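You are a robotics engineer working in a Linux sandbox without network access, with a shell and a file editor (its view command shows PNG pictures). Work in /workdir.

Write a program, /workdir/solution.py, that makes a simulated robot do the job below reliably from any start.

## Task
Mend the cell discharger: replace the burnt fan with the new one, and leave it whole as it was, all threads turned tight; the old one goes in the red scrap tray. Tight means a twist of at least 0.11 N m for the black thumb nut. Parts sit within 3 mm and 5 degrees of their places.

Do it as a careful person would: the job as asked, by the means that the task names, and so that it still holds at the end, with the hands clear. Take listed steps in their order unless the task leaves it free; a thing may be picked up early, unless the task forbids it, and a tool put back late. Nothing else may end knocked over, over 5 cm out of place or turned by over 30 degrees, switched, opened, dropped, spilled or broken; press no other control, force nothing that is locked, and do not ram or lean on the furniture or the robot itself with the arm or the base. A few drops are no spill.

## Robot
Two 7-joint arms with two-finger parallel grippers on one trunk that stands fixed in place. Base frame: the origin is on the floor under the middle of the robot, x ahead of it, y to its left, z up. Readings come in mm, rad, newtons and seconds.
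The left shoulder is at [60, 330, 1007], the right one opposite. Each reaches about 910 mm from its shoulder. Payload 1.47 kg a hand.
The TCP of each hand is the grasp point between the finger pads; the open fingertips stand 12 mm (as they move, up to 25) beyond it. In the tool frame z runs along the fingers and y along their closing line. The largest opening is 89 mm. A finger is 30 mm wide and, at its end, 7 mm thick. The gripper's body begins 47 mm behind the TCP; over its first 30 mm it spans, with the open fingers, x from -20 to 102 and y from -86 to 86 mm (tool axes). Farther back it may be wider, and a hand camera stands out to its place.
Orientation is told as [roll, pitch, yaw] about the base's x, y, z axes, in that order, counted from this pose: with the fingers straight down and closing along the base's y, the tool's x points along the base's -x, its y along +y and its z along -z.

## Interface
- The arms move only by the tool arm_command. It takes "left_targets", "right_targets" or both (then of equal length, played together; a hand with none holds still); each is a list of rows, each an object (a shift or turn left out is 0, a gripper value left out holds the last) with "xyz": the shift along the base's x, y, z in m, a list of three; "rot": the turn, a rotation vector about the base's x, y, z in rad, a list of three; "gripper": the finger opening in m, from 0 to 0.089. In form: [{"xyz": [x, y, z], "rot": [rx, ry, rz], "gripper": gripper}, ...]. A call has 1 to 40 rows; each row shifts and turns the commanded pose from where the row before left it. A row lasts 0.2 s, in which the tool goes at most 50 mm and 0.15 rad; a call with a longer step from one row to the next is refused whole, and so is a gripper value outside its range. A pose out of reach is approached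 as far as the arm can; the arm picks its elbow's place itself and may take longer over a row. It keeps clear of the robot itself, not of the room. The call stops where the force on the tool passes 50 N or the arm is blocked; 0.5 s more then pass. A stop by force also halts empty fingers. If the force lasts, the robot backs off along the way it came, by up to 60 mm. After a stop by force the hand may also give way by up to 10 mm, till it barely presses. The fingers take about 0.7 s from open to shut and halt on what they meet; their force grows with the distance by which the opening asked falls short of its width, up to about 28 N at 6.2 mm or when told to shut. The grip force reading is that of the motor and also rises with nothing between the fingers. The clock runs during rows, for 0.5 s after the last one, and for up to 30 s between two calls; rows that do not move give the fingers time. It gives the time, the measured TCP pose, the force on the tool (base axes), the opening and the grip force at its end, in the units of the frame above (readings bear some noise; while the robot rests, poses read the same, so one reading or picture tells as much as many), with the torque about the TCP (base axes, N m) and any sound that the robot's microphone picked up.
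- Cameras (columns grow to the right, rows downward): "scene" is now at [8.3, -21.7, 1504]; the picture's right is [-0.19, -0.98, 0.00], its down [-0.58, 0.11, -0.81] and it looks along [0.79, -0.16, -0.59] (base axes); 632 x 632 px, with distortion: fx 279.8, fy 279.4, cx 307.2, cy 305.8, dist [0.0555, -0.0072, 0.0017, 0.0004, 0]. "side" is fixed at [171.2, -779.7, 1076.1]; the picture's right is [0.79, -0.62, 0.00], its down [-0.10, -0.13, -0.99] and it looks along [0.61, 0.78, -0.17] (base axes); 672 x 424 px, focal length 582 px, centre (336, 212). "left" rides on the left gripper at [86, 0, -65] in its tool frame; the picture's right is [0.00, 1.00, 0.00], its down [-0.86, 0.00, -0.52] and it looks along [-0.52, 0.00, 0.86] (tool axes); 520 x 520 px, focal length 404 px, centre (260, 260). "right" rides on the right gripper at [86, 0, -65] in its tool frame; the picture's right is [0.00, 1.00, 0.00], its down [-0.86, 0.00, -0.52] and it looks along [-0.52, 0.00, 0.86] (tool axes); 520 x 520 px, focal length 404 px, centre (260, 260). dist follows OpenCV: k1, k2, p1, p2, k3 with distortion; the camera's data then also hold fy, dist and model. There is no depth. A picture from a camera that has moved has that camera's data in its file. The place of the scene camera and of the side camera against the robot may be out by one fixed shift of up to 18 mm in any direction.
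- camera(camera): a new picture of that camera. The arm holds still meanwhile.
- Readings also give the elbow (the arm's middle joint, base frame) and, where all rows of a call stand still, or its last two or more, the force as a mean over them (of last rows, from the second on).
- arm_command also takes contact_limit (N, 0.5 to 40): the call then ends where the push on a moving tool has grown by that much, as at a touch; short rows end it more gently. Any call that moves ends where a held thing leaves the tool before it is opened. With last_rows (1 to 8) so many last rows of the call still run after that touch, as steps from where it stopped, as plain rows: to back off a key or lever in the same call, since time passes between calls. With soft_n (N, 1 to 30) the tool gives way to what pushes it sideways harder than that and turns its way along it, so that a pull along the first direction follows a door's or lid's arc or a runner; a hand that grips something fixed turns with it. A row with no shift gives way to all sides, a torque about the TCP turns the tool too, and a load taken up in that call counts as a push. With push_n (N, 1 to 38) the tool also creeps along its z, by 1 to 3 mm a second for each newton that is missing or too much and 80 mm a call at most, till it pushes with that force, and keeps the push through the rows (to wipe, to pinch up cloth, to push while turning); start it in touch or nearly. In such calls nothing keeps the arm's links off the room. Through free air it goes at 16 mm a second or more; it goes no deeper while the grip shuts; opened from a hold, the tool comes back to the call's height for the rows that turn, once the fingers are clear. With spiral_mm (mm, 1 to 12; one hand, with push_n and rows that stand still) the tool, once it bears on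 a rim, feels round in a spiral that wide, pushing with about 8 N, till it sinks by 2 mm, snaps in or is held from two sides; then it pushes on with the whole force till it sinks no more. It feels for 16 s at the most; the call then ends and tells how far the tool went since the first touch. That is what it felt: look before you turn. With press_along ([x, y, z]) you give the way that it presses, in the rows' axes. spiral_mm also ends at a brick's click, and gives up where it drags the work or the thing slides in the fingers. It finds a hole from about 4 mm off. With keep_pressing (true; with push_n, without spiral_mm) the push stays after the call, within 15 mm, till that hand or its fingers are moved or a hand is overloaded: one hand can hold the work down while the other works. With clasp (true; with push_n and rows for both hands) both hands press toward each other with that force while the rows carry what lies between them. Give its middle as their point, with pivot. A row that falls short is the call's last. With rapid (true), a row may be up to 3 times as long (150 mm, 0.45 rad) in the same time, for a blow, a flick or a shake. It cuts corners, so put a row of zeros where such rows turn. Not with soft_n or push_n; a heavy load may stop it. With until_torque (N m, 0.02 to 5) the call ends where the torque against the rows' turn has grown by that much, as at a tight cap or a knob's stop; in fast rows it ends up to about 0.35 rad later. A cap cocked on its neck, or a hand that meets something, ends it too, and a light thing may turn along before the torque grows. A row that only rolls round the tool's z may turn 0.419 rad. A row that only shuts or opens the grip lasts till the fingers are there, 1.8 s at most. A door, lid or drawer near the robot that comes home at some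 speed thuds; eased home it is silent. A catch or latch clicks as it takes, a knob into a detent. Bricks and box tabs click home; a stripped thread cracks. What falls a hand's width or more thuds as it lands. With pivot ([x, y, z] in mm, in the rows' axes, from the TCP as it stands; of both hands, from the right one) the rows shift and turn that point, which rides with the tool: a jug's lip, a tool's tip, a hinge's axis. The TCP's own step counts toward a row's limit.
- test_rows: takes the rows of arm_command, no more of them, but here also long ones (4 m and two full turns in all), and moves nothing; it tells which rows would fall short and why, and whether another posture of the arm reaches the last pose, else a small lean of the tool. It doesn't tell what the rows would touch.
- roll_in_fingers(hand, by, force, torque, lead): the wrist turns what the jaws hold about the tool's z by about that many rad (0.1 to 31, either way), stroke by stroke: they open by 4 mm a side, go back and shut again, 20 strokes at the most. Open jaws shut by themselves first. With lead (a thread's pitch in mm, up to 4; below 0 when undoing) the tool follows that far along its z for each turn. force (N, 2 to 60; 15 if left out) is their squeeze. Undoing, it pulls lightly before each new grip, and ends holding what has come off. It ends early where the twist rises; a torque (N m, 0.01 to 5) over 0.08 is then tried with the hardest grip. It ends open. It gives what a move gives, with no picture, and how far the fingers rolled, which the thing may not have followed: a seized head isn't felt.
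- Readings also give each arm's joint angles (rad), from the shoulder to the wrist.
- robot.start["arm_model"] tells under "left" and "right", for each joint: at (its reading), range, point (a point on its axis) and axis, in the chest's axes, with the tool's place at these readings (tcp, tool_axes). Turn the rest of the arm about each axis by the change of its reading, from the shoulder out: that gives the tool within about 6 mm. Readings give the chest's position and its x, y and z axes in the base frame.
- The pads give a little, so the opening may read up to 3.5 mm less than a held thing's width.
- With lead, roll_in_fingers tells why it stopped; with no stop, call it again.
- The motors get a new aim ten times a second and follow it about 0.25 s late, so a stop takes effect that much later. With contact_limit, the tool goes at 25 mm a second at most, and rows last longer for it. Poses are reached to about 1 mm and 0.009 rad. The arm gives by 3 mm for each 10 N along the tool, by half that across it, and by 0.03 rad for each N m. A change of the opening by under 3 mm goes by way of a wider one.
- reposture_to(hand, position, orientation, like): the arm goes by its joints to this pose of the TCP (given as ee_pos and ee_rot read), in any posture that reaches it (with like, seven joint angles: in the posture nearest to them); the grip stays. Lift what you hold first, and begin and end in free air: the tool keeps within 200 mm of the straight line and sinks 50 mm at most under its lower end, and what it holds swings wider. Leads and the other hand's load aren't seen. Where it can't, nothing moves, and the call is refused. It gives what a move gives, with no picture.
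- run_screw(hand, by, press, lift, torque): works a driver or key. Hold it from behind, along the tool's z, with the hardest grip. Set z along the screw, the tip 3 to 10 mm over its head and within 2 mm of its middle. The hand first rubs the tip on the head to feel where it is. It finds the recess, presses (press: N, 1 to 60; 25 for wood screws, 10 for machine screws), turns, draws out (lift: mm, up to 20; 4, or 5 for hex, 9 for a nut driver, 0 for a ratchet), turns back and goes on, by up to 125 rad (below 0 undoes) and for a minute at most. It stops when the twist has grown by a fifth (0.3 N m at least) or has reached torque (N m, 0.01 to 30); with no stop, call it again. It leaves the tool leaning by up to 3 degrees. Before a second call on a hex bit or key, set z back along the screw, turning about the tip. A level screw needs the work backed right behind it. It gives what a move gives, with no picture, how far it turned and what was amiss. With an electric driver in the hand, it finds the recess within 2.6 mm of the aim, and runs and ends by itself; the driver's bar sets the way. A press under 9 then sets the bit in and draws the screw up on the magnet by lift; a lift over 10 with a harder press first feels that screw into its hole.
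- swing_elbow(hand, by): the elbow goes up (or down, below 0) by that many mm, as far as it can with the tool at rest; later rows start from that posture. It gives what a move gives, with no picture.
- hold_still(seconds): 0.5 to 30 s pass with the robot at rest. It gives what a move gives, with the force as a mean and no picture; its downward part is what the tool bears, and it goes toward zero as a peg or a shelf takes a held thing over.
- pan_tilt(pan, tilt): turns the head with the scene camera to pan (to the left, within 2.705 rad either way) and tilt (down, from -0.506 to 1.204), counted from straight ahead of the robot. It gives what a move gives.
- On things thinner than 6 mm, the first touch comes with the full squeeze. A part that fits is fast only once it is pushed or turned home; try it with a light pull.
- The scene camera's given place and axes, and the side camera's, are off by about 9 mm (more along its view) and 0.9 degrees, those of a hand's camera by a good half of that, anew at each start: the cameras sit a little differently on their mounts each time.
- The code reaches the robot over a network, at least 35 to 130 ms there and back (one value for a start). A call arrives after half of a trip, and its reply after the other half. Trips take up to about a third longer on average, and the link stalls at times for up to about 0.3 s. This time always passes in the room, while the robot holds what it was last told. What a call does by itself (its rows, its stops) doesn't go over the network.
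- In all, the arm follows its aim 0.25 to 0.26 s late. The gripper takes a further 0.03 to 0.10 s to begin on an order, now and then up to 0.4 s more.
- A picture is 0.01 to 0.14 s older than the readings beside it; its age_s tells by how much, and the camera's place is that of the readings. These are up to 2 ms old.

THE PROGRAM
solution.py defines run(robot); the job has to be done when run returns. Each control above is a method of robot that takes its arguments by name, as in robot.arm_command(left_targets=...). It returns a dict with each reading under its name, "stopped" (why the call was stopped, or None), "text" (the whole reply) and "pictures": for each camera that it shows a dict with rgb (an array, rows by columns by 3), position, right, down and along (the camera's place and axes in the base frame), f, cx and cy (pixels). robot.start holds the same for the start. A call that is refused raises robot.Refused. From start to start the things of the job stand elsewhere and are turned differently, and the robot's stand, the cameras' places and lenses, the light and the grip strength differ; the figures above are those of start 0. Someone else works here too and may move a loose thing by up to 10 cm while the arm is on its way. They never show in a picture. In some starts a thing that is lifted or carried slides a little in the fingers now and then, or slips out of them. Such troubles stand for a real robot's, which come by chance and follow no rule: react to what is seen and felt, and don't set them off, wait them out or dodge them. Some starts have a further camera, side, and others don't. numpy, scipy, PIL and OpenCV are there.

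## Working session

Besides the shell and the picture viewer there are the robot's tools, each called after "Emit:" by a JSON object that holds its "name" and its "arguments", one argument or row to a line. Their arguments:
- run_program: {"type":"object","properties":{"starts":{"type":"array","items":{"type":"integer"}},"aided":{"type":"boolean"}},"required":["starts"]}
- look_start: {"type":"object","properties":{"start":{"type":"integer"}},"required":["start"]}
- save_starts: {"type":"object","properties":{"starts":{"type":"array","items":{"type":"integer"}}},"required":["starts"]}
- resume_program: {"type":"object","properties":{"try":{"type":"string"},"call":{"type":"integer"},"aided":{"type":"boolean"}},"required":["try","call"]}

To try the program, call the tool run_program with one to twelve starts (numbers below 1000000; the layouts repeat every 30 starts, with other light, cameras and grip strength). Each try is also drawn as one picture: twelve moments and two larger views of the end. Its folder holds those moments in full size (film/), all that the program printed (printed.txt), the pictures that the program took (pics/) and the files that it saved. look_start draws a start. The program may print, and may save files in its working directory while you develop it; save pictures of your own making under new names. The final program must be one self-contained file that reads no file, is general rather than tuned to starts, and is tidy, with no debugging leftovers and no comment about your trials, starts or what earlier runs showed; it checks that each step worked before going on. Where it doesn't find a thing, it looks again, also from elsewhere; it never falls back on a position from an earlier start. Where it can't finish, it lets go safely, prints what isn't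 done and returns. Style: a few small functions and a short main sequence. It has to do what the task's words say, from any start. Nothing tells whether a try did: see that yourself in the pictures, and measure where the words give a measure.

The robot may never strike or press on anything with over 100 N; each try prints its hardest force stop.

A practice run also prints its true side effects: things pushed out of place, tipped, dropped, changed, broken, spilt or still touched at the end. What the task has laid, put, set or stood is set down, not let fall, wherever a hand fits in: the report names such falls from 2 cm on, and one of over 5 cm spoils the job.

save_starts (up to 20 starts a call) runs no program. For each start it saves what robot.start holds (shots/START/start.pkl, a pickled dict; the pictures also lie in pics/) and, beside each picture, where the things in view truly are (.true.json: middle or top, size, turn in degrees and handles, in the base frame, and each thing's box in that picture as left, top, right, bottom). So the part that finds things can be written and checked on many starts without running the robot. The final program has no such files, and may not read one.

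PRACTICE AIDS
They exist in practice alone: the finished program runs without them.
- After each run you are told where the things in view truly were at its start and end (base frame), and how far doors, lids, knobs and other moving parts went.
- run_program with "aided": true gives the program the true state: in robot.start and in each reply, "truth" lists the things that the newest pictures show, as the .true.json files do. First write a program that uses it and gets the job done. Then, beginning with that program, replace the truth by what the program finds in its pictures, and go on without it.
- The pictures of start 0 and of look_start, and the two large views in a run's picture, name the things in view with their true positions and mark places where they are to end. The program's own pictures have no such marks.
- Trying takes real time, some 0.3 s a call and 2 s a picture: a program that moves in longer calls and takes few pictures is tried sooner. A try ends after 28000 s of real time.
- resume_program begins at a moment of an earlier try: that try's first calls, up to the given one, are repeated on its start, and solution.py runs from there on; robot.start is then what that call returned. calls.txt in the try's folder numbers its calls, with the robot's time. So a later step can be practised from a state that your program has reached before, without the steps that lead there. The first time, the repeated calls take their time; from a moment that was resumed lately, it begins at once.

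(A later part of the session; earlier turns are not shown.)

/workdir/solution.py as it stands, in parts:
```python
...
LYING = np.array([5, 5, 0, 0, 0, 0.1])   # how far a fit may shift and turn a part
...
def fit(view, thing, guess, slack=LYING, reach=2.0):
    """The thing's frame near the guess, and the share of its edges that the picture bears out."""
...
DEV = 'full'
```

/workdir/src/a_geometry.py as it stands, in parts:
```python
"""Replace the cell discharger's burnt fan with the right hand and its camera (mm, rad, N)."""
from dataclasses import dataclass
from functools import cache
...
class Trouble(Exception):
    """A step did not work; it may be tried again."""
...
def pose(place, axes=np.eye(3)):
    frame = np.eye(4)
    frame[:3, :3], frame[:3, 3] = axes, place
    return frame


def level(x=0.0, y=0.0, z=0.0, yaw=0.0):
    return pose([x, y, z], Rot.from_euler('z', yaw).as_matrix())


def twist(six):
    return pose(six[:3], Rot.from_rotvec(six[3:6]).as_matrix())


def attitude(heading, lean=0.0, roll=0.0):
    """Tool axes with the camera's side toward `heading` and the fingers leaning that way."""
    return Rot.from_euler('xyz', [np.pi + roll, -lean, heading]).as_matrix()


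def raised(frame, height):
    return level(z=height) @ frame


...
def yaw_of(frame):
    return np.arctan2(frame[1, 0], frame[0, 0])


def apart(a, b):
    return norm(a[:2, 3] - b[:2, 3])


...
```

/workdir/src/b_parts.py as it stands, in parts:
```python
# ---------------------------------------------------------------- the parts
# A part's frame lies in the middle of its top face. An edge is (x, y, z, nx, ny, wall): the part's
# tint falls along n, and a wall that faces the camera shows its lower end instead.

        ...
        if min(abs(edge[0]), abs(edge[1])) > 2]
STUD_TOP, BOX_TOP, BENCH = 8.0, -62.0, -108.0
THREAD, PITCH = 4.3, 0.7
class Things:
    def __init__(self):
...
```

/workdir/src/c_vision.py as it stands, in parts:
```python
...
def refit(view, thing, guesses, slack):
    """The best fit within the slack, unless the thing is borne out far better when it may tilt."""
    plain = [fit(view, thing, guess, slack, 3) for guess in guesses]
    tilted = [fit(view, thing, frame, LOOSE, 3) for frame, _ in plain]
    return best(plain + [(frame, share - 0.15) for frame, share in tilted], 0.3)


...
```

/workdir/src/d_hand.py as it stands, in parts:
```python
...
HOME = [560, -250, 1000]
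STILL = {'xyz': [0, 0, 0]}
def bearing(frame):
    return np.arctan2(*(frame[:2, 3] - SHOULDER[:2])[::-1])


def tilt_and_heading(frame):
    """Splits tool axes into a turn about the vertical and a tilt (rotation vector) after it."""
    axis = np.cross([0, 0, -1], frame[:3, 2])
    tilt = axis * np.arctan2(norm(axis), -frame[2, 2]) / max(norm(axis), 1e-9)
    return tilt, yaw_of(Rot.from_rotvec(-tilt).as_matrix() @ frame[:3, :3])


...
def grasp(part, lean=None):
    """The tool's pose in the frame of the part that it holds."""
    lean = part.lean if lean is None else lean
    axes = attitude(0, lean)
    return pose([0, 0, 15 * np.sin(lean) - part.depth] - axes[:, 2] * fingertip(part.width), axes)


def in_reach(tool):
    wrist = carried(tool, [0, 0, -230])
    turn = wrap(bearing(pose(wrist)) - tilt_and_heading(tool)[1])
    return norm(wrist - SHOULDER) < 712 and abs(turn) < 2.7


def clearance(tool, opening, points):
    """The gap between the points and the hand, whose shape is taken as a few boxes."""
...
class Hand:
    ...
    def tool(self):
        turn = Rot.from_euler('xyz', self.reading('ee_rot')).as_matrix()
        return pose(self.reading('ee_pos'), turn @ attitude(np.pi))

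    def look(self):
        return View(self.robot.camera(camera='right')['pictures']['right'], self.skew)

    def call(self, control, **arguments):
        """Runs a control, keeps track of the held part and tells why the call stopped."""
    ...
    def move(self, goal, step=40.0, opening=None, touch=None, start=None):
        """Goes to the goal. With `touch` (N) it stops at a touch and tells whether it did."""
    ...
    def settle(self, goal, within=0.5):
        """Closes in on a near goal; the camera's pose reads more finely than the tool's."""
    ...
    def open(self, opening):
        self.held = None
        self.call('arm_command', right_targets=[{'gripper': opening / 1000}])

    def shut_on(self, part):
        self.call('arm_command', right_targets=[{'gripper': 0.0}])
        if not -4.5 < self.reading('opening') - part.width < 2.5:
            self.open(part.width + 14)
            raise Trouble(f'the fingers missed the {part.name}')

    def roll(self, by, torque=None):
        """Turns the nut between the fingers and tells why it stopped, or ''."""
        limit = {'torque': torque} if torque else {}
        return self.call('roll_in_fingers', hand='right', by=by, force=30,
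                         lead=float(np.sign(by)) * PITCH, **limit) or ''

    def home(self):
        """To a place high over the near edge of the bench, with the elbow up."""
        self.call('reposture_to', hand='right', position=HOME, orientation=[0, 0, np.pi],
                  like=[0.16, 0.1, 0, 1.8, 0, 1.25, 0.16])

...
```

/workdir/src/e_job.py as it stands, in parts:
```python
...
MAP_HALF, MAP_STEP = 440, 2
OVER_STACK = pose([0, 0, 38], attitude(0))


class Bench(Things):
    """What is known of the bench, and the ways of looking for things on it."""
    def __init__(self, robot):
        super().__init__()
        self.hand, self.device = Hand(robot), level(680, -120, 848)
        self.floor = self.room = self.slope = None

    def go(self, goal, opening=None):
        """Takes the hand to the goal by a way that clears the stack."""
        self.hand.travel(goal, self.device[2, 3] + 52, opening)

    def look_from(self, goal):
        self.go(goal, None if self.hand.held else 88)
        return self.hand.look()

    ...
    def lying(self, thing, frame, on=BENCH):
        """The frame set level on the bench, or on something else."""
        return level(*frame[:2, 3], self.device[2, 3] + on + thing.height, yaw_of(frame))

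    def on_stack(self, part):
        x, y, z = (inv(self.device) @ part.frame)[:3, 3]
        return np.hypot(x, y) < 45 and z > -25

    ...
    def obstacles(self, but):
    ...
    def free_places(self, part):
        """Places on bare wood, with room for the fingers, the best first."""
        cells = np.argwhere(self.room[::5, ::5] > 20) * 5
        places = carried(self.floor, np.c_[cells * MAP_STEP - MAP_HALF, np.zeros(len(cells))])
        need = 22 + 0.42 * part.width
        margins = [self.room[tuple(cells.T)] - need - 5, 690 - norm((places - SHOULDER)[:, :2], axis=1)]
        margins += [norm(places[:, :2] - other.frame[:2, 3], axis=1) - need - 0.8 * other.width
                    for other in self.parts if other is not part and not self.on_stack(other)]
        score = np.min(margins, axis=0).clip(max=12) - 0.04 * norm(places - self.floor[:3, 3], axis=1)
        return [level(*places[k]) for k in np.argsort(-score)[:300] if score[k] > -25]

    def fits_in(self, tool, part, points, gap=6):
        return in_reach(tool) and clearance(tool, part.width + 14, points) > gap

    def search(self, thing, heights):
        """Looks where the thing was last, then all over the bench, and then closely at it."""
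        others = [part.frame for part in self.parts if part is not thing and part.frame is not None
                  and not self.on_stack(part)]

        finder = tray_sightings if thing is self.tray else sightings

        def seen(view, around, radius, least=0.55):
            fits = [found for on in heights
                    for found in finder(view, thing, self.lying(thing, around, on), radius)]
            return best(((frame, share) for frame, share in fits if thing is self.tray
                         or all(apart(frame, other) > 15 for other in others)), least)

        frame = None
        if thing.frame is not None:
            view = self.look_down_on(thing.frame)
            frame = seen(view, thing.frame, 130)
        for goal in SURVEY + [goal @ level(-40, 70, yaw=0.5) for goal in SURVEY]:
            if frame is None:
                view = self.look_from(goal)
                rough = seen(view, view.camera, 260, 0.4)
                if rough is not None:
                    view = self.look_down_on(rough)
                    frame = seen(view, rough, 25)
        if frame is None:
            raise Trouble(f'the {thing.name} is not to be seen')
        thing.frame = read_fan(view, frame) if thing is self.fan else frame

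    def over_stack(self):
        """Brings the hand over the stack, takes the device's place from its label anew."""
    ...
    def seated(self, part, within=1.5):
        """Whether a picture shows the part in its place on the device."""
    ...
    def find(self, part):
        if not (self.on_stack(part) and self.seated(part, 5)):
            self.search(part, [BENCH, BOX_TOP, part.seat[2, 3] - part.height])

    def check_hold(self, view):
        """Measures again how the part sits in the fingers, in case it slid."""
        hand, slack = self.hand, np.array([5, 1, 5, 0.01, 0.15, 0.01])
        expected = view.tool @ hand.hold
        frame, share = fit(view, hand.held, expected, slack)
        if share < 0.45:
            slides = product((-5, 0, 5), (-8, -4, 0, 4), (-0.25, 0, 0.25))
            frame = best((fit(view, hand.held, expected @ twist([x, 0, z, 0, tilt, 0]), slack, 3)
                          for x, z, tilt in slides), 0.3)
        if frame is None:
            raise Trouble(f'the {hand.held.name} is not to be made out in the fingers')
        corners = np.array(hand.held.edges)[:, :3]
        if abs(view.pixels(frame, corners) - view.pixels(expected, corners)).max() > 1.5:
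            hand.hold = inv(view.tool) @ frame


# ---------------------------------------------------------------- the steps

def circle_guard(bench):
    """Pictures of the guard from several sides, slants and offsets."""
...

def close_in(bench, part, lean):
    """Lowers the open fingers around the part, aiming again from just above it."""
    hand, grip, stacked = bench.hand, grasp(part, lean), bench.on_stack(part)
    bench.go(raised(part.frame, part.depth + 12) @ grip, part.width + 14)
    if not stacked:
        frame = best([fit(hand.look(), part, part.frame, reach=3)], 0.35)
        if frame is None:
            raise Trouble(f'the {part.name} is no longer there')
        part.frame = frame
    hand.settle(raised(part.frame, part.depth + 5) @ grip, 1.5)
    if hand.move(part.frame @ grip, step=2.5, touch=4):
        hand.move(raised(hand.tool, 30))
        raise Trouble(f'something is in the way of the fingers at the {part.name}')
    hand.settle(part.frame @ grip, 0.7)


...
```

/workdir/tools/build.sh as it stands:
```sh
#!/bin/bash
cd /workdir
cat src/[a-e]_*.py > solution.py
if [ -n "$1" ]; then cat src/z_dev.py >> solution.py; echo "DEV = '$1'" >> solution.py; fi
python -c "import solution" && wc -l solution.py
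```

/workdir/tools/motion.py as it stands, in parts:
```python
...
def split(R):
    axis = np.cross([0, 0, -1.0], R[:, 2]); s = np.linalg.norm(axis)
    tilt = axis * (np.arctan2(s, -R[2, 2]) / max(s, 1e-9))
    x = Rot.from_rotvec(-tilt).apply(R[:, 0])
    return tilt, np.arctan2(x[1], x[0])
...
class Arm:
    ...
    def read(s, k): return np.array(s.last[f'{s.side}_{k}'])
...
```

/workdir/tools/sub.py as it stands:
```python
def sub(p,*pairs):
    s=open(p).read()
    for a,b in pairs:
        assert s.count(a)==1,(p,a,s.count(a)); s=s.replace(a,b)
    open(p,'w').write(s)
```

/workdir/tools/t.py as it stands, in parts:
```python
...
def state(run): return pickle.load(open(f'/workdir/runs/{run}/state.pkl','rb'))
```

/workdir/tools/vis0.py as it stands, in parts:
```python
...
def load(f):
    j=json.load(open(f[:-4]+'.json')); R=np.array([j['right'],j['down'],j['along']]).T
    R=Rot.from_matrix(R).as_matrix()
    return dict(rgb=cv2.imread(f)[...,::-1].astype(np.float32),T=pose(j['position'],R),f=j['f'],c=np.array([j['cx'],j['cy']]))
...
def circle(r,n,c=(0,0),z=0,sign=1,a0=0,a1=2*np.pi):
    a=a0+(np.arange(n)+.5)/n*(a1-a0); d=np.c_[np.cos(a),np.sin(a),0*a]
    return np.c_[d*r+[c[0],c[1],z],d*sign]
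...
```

```bash
cd /workdir && python - <<'E'
exec(open('tools/sub.py').read())
s=open('src/e_job.py').read()
head=s[:s.index('def close_in(')]
tail='''def close_in(bench, part, grip):
    """Lowers the open fingers around the part, aiming again from just above it."""
    hand, stacked = bench.hand, bench.on_stack(part)
    bench.go(raised(part.frame, part.depth + 12) @ grip, part.width + 14)
    if not stacked:
        frame = refit(hand.look(), part, [part.frame], LYING)
        if frame is None:
            raise Trouble(f'the {part.name} is no longer there')
        part.frame = frame
    goal = part.frame @ grip
    hand.settle(raised(goal, part.depth + 5), 1.5)
    if hand.move(goal, step=2.5, touch=4):
        goal = raised(goal, hand.above(goal) + 0.5)
        if goal[2, 3] - (part.frame @ grip)[2, 3] > 0.4 * part.depth:
            hand.move(raised(hand.tool, 30))
            raise Trouble(f'something is in the way of the fingers at the {part.name}')
    hand.settle(goal, 0.7)


def lift(bench, part, grip):
    """Grips the part where it was found, notes how it sits in the fingers and lifts it."""
    hand, stacked = bench.hand, bench.on_stack(part)
    close_in(bench, part, grip)
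    if stacked and part in bench.nuts:
        if 'come off' not in hand.roll(-31):
            raise Trouble('the nut does not come off')
        hand.held, hand.hold = part, inv(grip)
    else:
        hand.shut_on(part)
        view = hand.look()
        frame = best([fit(view, part, part.frame, reach=4)], 0.3)
        hand.held, hand.hold = part, inv(view.tool) @ (part.frame if frame is None else frame)
    top = bench.device[2, 3] + STUD_TOP + 12 + part.height if stacked else part.frame[2, 3] + 10
    hand.move(raised(hand.tool, top - (hand.tool @ hand.hold)[2, 3]), step=2.5)


def pick_up(bench, part):
    """Lifts the part with the handiest grip for which there is room."""
    bench.find(part)
    if part in bench.nuts:
        part.frame = level(*part.frame[:3, 3], yaw_of(bench.device))
    if bench.on_stack(part):
        return lift(bench, part, grasp(part))
    points = bench.obstacles(part)
    turns = np.array([0, 1, -1, 2] if part.turns else [0, 0.4, -0.4, 0.8, -0.8, 1.3, -1.3]) * np.pi / 2
    for gap, lean, turn in product((6, 0, -8), (part.lean, 0, 0.3, 0.55, 0.8), turns):
        grip = level(yaw=turn) @ grasp(part, lean)
        if bench.fits_in(part.frame @ grip, part, points, gap):
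            if not part.turns:
                part.frame, grip = part.frame @ level(yaw=turn), grasp(part, lean)
            return lift(bench, part, grip)
    raise Trouble(f'the hand cannot get at the {part.name}')


def take(bench, part):
    """Gets the part squarely into the fingers, by way of a handier place if need be."""
    for _ in range(3):
        pick_up(bench, part)
        if Rot.from_matrix((bench.hand.hold @ grasp(part))[:3, :3]).magnitude() < 0.2:
            return
        park(bench, part)
    raise Trouble(f'the {part.name} cannot be gripped squarely')


def set_down(bench, part, place, early):
    """Lowers the held part till it stands, at most `early` mm above the place, and lets go."""
    hand = bench.hand
    bench.go(raised(place, 32) @ inv(hand.hold))
    if not hand.check_hold(hand.look()):
        early += 12
    goal = place @ inv(hand.hold)
    stands = hand.move(raised(goal, 8), step=4, touch=4) or hand.move(raised(goal, -8), step=1.5, touch=3)
    if not stands or hand.above(goal) > early:
        bench.taken.append(place)
        hand.move(raised(hand.tool, 40))
        raise Trouble(f'the {part.name} does not stand where it should')
    hand.open(part.width + 10)
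    hand.move(raised(hand.tool, 30), step=8)


def park(bench, part):
    """Sets the held part on a free place at which it can be gripped squarely."""
    hand, points = bench.hand, bench.obstacles(part)
    headings = yaw_of(bench.device) + np.array([0, 0.6, -0.6, 1.2, -1.2])
    for gap, place, heading in product((12, 2), bench.free_places(part), headings):
        place = bench.lying(part, place @ level(yaw=heading))
        if all(bench.fits_in(place @ grip, part, points, gap) for grip in (inv(hand.hold), grasp(part))):
            return set_down(bench, part, place, early=4)
    raise Trouble(f'there is no room for the {part.name}')


def take_off(bench, part):
    pick_up(bench, part)
    park(bench, part)
    if part in bench.nuts:
        bench.rest()


def scrap(bench, part):
    """Lays the burnt fan in the tray; the leaning hand reaches farther."""
    hand, tray = bench.hand, bench.tray
    bench.search(tray, [BENCH])
    take(bench, part)
    points, middle = bench.obstacles(part), bench.lying(part, tray.frame, TRAY_FLOOR)[:3, 3]
    places = (level(*middle, bearing(tray.frame) + turn) @ twist([-back, 0, 24 * tilt, 0, -tilt, 0])
              for tilt, back, turn in product((0, 0.2, 0.4), (0, 15), (0, 0.3, -0.3, 0.6, -0.6)))
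    place = next((place for place in places if bench.fits_in(place @ inv(hand.hold), part, points, -6)), None)
    if place is None:
        raise Trouble('the tray is out of reach')
    set_down(bench, part, place, early=12)
    bench.search(tray, [BENCH])
    bench.search(part, [TRAY_FLOOR])
    if apart(part.frame, tray.frame) > 45:
        raise Trouble('the burnt fan is not in the tray')


def slip_on(bench, part, short=0.0):
    """Lowers the held part over the studs, to `short` mm above its seat, and lets go."""
    hand = bench.hand
    if not hand.check_hold(bench.over_stack()):
        raise Trouble(f'the {part.name} sits askew in the fingers')
    seat = raised(bench.device @ part.seat, short)
    over = raised(seat, STUD_TOP + 3 + part.height - part.seat[2, 3] - short)
    hand.move(over @ inv(hand.hold))
    hand.settle(over @ inv(hand.hold), 0.45)
    hand.move(raised(seat, -2) @ inv(hand.hold), step=1.5, touch=3)

    def is_down():
        return hand.check_hold(hand.look()) and hand.above(seat @ inv(hand.hold)) < 1.3

    if not is_down():
        hand.call('arm_command', right_targets=[STILL] * 5, push_n=8, spiral_mm=3)
        if not is_down():
            hand.move(raised(hand.tool, 8 - hand.above(over @ inv(hand.hold))), step=2.5)
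            raise Trouble(f'the {part.name} does not go onto the studs')
    hand.open(part.width + 12)


def put_on(bench, part):
    take(bench, part)
    slip_on(bench, part)
    bench.hand.move(raised(bench.hand.tool, 30), step=8)
    if not bench.seated(part):
        raise Trouble(f'the {part.name} does not sit in its place')


def screw_on(bench, nut):
    hand = bench.hand
    take(bench, nut)
    slip_on(bench, nut, THREAD)
    hand.settle(pose(hand.tool[:3, 3] + [0, 0, 1], hand.tool[:3, :3]), 1.0)
    tight = all('torque asked for' in hand.roll(by, torque) for by, torque in ((31, 0.15), (0.8, 0.2)))
    hand.move(raised(hand.tool, 25), step=8)
    bench.rest()
    if not (bench.seated(nut) and tight):
        raise Trouble('the nut is not screwed down tight')


def persist(bench, step, *parts):
    """Runs a step; after trouble it begins anew, with an empty hand, from what it then finds."""
    for _ in range(6):
        try:
            if bench.hand.held:
                park(bench, bench.hand.held)
            step(bench, *parts)
            return True
        except Trouble as trouble:
            print(f'{step.__name__}: {trouble}')
    return False


def withdraw(bench):
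    """Lowers whatever is still held till it stands, and takes the hand away."""
    hand = bench.hand
    if hand.held:
        hand.move(raised(hand.tool, bench.floor[2, 3] - hand.held.frame[2, 3]), step=4, touch=4)
        hand.open(88)
    bench.rest()


def run(robot):
    bench = Bench(robot)
    steps = [(survey,), *((take_off, part) for part in (*bench.nuts, bench.guard, bench.filter)),
             (scrap, bench.burnt), *((put_on, part) for part in (bench.fan, bench.filter, bench.guard)),
             *((screw_on, nut) for nut in bench.nuts)]
    while steps and persist(bench, *steps[0]):
        steps.pop(0)
    persist(bench, withdraw)
    for step, *parts in steps:
        print('Not done:', step.__name__, *(part.name for part in parts))
'''
open('src/e_job.py','w').write(head+tail)
i=head.index('    def check_hold'); j=head.index('\n\n# ------',i)
sub('src/e_job.py',(head[i-1:j],''),
("        self.floor = self.room = self.slope = None\n","        self.floor = self.room = self.slope = None\n        self.taken = []  # places that turned out not to be free\n"),
("    def look_from(self, goal):","    def rest(self):\n        self.go(pose(HOME, attitude(0)))\n        self.hand.home()\n\n    def look_from(self, goal):"),
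("        score = np.min(margins","        margins += [norm(places[:, :2] - place[:2, 3], axis=1) - 2 * need for place in self.taken]\n        score = np.min(margins"),
("        return in_reach(tool) and clearance(tool, part.width + 14, points) > gap",
 "        above = raised(tool, self.device[2, 3] + TRAVEL - tool[2, 3])\n        return in_reach(tool) and in_reach(above) and clearance(tool, part.width + 14, points) > gap"),
("self.device[2, 3] + 52, opening","self.device[2, 3] + TRAVEL, opening"),
("OVER_STACK = pose([0, 0, 38], attitude(0))","OVER_STACK = pose([0, 0, 38], attitude(0))\nTRAVEL = 52  # how high above the guard the hand moves about"),
("""        others = [part.frame for part in self.parts if part is not thing and part.frame is not None
                  and not self.on_stack(part)]

        finder""","""        others = [part.frame for part in self.parts if part is not thing and part.frame is not None]
        finder"""),
("""            return best(((frame, share) for frame, share in fits if thing is self.tray
                         or all(apart(frame, other) > 15 for other in others)), least)""",
"""            return best(((frame, share) for frame, share in fits if thing is self.tray or all(
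                norm((frame - other)[:3, 3] / [15, 15, 6]) > 1 for other in others)), least)"""),
("[BENCH, BOX_TOP, part.seat[2, 3] - part.height]","[BENCH, BOX_TOP, part.seat[2, 3] - part.height, STUD_TOP]"),
)
sub('src/b_parts.py',("STUD_TOP, BOX_TOP, BENCH = 8.0, -62.0, -108.0","STUD_TOP, BOX_TOP, TRAY_FLOOR, BENCH = 8.0, -62.0, -105.0, -108.0"))
s=open('src/d_hand.py').read(); i=s.index('    def roll('); j=s.index('    def home(')
sub('src/d_hand.py',(s[i:j],'''    def check_hold(self, view):
        """Measures again how the part sits in the fingers, in case it slid; False if it can't."""
        expected = view.tool @ self.hold
        frame = refit(view, self.held, [raised(expected, z) for z in (0, -4, -8)], SINKING)
        if frame is not None and norm(frame - expected) > 0.5:
            self.hold = inv(view.tool) @ frame
        return frame is not None

    def roll(self, by, torque=None):
        """Turns the nut between the fingers till something stops it, and tells what did."""
        limit = {'torque': torque} if torque else {}
        for _ in range(5):
            stopped = self.call('roll_in_fingers', hand='right', by=by, force=30,
                                lead=float(np.sign(by)) * PITCH, **limit)
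            if stopped:
                return stopped
        return ''

'''),
("    def look(self):","    def above(self, goal):\n        return self.tool[2, 3] - goal[2, 3]\n\n    def look(self):"))
E
cat > src/z_dev.py <<'E'


# ======== development logging
import re as _re, traceback as _tb, inspect as _ins, time as _time
np.set_printoptions(precision=2, suppress=True, linewidth=250)
def log(*a):
    with open('log.txt', 'a') as f: print(*a, file=f)
def _show(T): return None if T is None else np.r_[T[:3, 3], Rot.from_matrix(T[:3, :3]).as_euler('xyz', degrees=True)]
def _who(): return '>'.join([f.function for f in _ins.stack(0)[2:9] if f.function[0] not in '_<' and f.function not in ('persist', 'run', 'call', 'w')][:4][::-1])
_N = [0, 0]
_call0, _look0, _best0, _check0, _persist0, _run0, _over0, _above0 = Hand.call, Hand.look, best, Hand.check_hold, persist, run, Bench.over_stack, Hand.above
def _call(s, control, **kw):
    try: return _call0(s, control, **kw)
    finally:
        r = s.reply; _N[0] += 1
        ex = [_re.sub(r'the force on the tool changed.*', 'touch', l)[:220] for l in r['text'].split('\n') if not l.startswith(('left_', 'right_', 'chest', 'head', 'time_s', 'strokes', 'right joints', 'left joints'))]
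        log(f'#{_N[0]}', _who(), *[f'{a}={b}' for a, b in kw.items() if a in ('contact_limit', 'by', 'torque', 'push_n')], r['right_ee_pos'], r['right_ee_rot'], 'F', r['right_ft_force'], 'o', r['right_opening'], 'j', r['right_joint angles'][2], r['right_joint angles'][6], 't', r['time_s'], *ex)
def _look(s):
    v = _look0(s); _N[0] += 1; _N[1] += 1; log(f'#{_N[0]}', _who(), f'PIC{_N[1]}', v.tool[:3, 3]); return v
def best(fits, least=0.5):
    fits = list(fits); top = sorted(fits, key=lambda f: -f[1]); log('   FIT', _who(), *[f'{_show(f[0])} s{f[1]:.2f}' for f in top[:1]], [round(float(f[1]), 2) for f in top[1:4]]); return _best0(fits, least)
def _check(s, view):
    old = s.hold; r = _check0(s, view)
    if s.hold is not old: log('   SLID', s.held.name, _show(inv(old) @ s.hold))
    return r
def _above(s, goal):
    r = _above0(s, goal); log('   ABOVE', _who(), f'{r:.1f}'); return r
def _over(s):
    v = _over0(s); log('   DEVICE', _show(s.device)); return v
def persist(b, step, *a):
    log('==STEP', step.__name__, *[p.name for p in a])
    r = _persist0(b, step, *a)
    if step is survey and r:
        log('   SKEW', _show(b.hand.skew), 'label', _show(b.label.seat))
        cv2.imwrite('room.png', np.uint8(np.clip(b.room * 3 + 60 * (b.room > 0), 0, 255))[::-1, ::-1])
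        import pickle; pickle.dump(dict(skew=b.hand.skew, device=b.device, label=b.label.seat, room=b.room, slope=b.slope, floor=b.floor, fan=b.fan.frame, tray=b.tray.frame), open('state.pkl', 'wb'))
        if DEV == 'survey': raise KeyboardInterrupt
    return r
def _init(s, *a): log('!!TROUBLE', *a); Exception.__init__(s, *a)
Trouble.__init__ = _init
Hand.call, Hand.look, Hand.check_hold, Bench.over_stack, Hand.above = _call, _look, _check, _over, _above
def run(robot):
    try: _run0(robot)
    except KeyboardInterrupt: pass
    except Exception: log(_tb.format_exc()); print(_tb.format_exc()[-400:])
E
tools/build.sh full
```

```text
887 solution.py
```

```bash
cd /workdir && python - <<'E'
exec(open('tools/sub.py').read())
s=open('src/e_job.py').read(); i=s.index('def withdraw(')
sub('src/e_job.py',
("""        goal = raised(goal, hand.above(goal) + 0.5)
        if goal[2, 3] - (part.frame @ grip)[2, 3] > 0.4 * part.depth:
            hand.move(raised(hand.tool, 30))
            raise Trouble(f'something is in the way of the fingers at the {part.name}')
""","""        short = hand.above(goal)
        if short > 0.4 * part.depth:
            hand.move(raised(hand.tool, 30))
            raise Trouble(f'something is in the way of the fingers at the {part.name}')
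        goal = raised(goal, short + 0.5)
"""),
("    hand.settle(pose(hand.tool[:3, 3] + [0, 0, 1], hand.tool[:3, :3]), 1.0)\n",
 "    hand.settle(bench.lying(nut, nut.frame, THREAD + 0.5) @ grasp(nut), 0.7)\n"),
(s[i:],'''def withdraw(bench):
    """Takes the hand away; a part without a place is first stood on whatever is below it."""
    hand = bench.hand
    if not persist(bench, Bench.rest) and hand.held:
        with suppress(Trouble):
            hand.move(raised(hand.tool, bench.floor[2, 3] - hand.held.frame[2, 3]), step=4, touch=4)
        hand.open(88)
        persist(bench, Bench.rest)


def run(robot):
    bench = Bench(robot)
    steps = [(survey,), *((take_off, part) for part in (*bench.nuts, bench.guard, bench.filter)),
             (scrap, bench.burnt), *((put_on, part) for part in (bench.fan, bench.filter, bench.guard)),
             *((screw_on, nut) for nut in bench.nuts)]
    while steps and persist(bench, *steps[0]):
        steps.pop(0)
    withdraw(bench)
    for step, *parts in steps:
        print('Not done:', step.__name__, *(part.name for part in parts))
'''))
sub('src/a_geometry.py',("from dataclasses","from contextlib import suppress\nfrom dataclasses"))
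E
tools/build.sh full
cat > tools/plan.py <<'E'
import sys,glob,pickle,json,time; sys.path.insert(0,'/workdir')
for f in sorted(glob.glob('/workdir/src/[a-e]_*.py')): exec(open(f).read())
np.set_printoptions(precision=0,suppress=True,linewidth=200)
def show(T): return np.r_[T[:3,3],Rot.from_matrix(T[:3,:3]).as_euler('xyz',degrees=True)]
class R: start={}
ims=[]
for d in sorted(glob.glob(f'runs/{sys.argv[1]}_start*'),key=lambda s:int(s.split('start')[1])):
    s=pickle.load(open(d+'/state.pkl','rb')); b=Bench(R); b.device,b.room,b.slope,b.floor=s['device'],s['room'],s['slope'],s['floor']; b.fan.frame,b.tray.frame=s['fan'],s['tray']
    for p in b.parts[:-1]: p.frame=b.device@p.seat
    im=cv2.cvtColor(np.uint8(np.clip(b.room*2+60*(b.room>0),0,200)),cv2.COLOR_GRAY2BGR)
    px=lambda p:tuple(int(v) for v in ((p[:2]-b.floor[:2,3]+MAP_HALF)/MAP_STEP)[::-1])
    def set_down(b,part,place,early):
        part.frame=place; cv2.circle(im,px(place[:3,3]),int(part.width*.3),{b.fan:(255,0,255),b.burnt:(255,0,0)}.get(part,(0,255,255)),2)
        if early>5: out.append('tray pitch%d turn%d'%(show(place)[4],np.degrees(yaw_of(place)-bearing(b.tray.frame))))
    def lift(b,part,grip):
        b.hand.hold=inv(grip)
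        if norm(grip-grasp(part))>.01: out.append('%s lean%.2f turn%d'%(part.name[:3],norm(tilt_and_heading(grip)[0]),np.degrees(tilt_and_heading(grip)[1])))
    b.find=lambda p:None; b.search=lambda *a:None; b.rest=lambda:None; out=[]
    for p in b.slope[b.slope[:,2]<b.floor[2,3]+1]: cv2.circle(im,px(p),1,(0,0,255),-1)
    t=time.time()
    try:
        for p in b.parts[:4]: take_off(b,p)
        take_off(b,b.burnt); scrap(b,b.burnt)
        b.fan.frame=b.fan.frame@level(yaw=np.pi/2*(len(ims)%4))
        for p in (b.fan,b.filter,b.guard,*b.nuts): take(b,p); p.frame=b.device@p.seat
    except Trouble as t2: out.append(str(t2))
    print(d[5:],'%.1fs'%(time.time()-t),out)
    ims.append(im[::-1,::-1][40:380,60:420])
ims+=[0*ims[0]]*(-len(ims)%4)
cv2.imwrite('v/a.png',np.vstack([np.hstack(ims[k:k+4]) for k in range(0,len(ims),4)]))
E
python tools/plan.py 013
```

```text
890 solution.py
013_start0 0.1s ['tray pitch0 turn0', 'new lean0.30 turn89']
013_start2 0.2s ['tray pitch0 turn0', 'new lean0.30 turn0']
013_start3 0.1s ['tray pitch0 turn0', 'new lean0.55 turn-89']
013_start5 0.1s ['tray pitch0 turn0']
013_start10 0.1s ['tray pitch0 turn0']
013_start14 0.1s ['tray pitch0 turn0', 'new lean0.30 turn0']
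013_start18 0.1s ['tray pitch0 turn0']
013_start20 0.2s ['tray pitch0 turn0', 'new lean0.30 turn180']
013_start24 0.3s ['tray pitch0 turn0', 'new lean0.55 turn180']
013_start27 0.1s ['tray pitch0 turn0']
013_start28 0.1s ['tray pitch0 turn0']
013_start29 0.1s ['tray pitch0 turn0']
```

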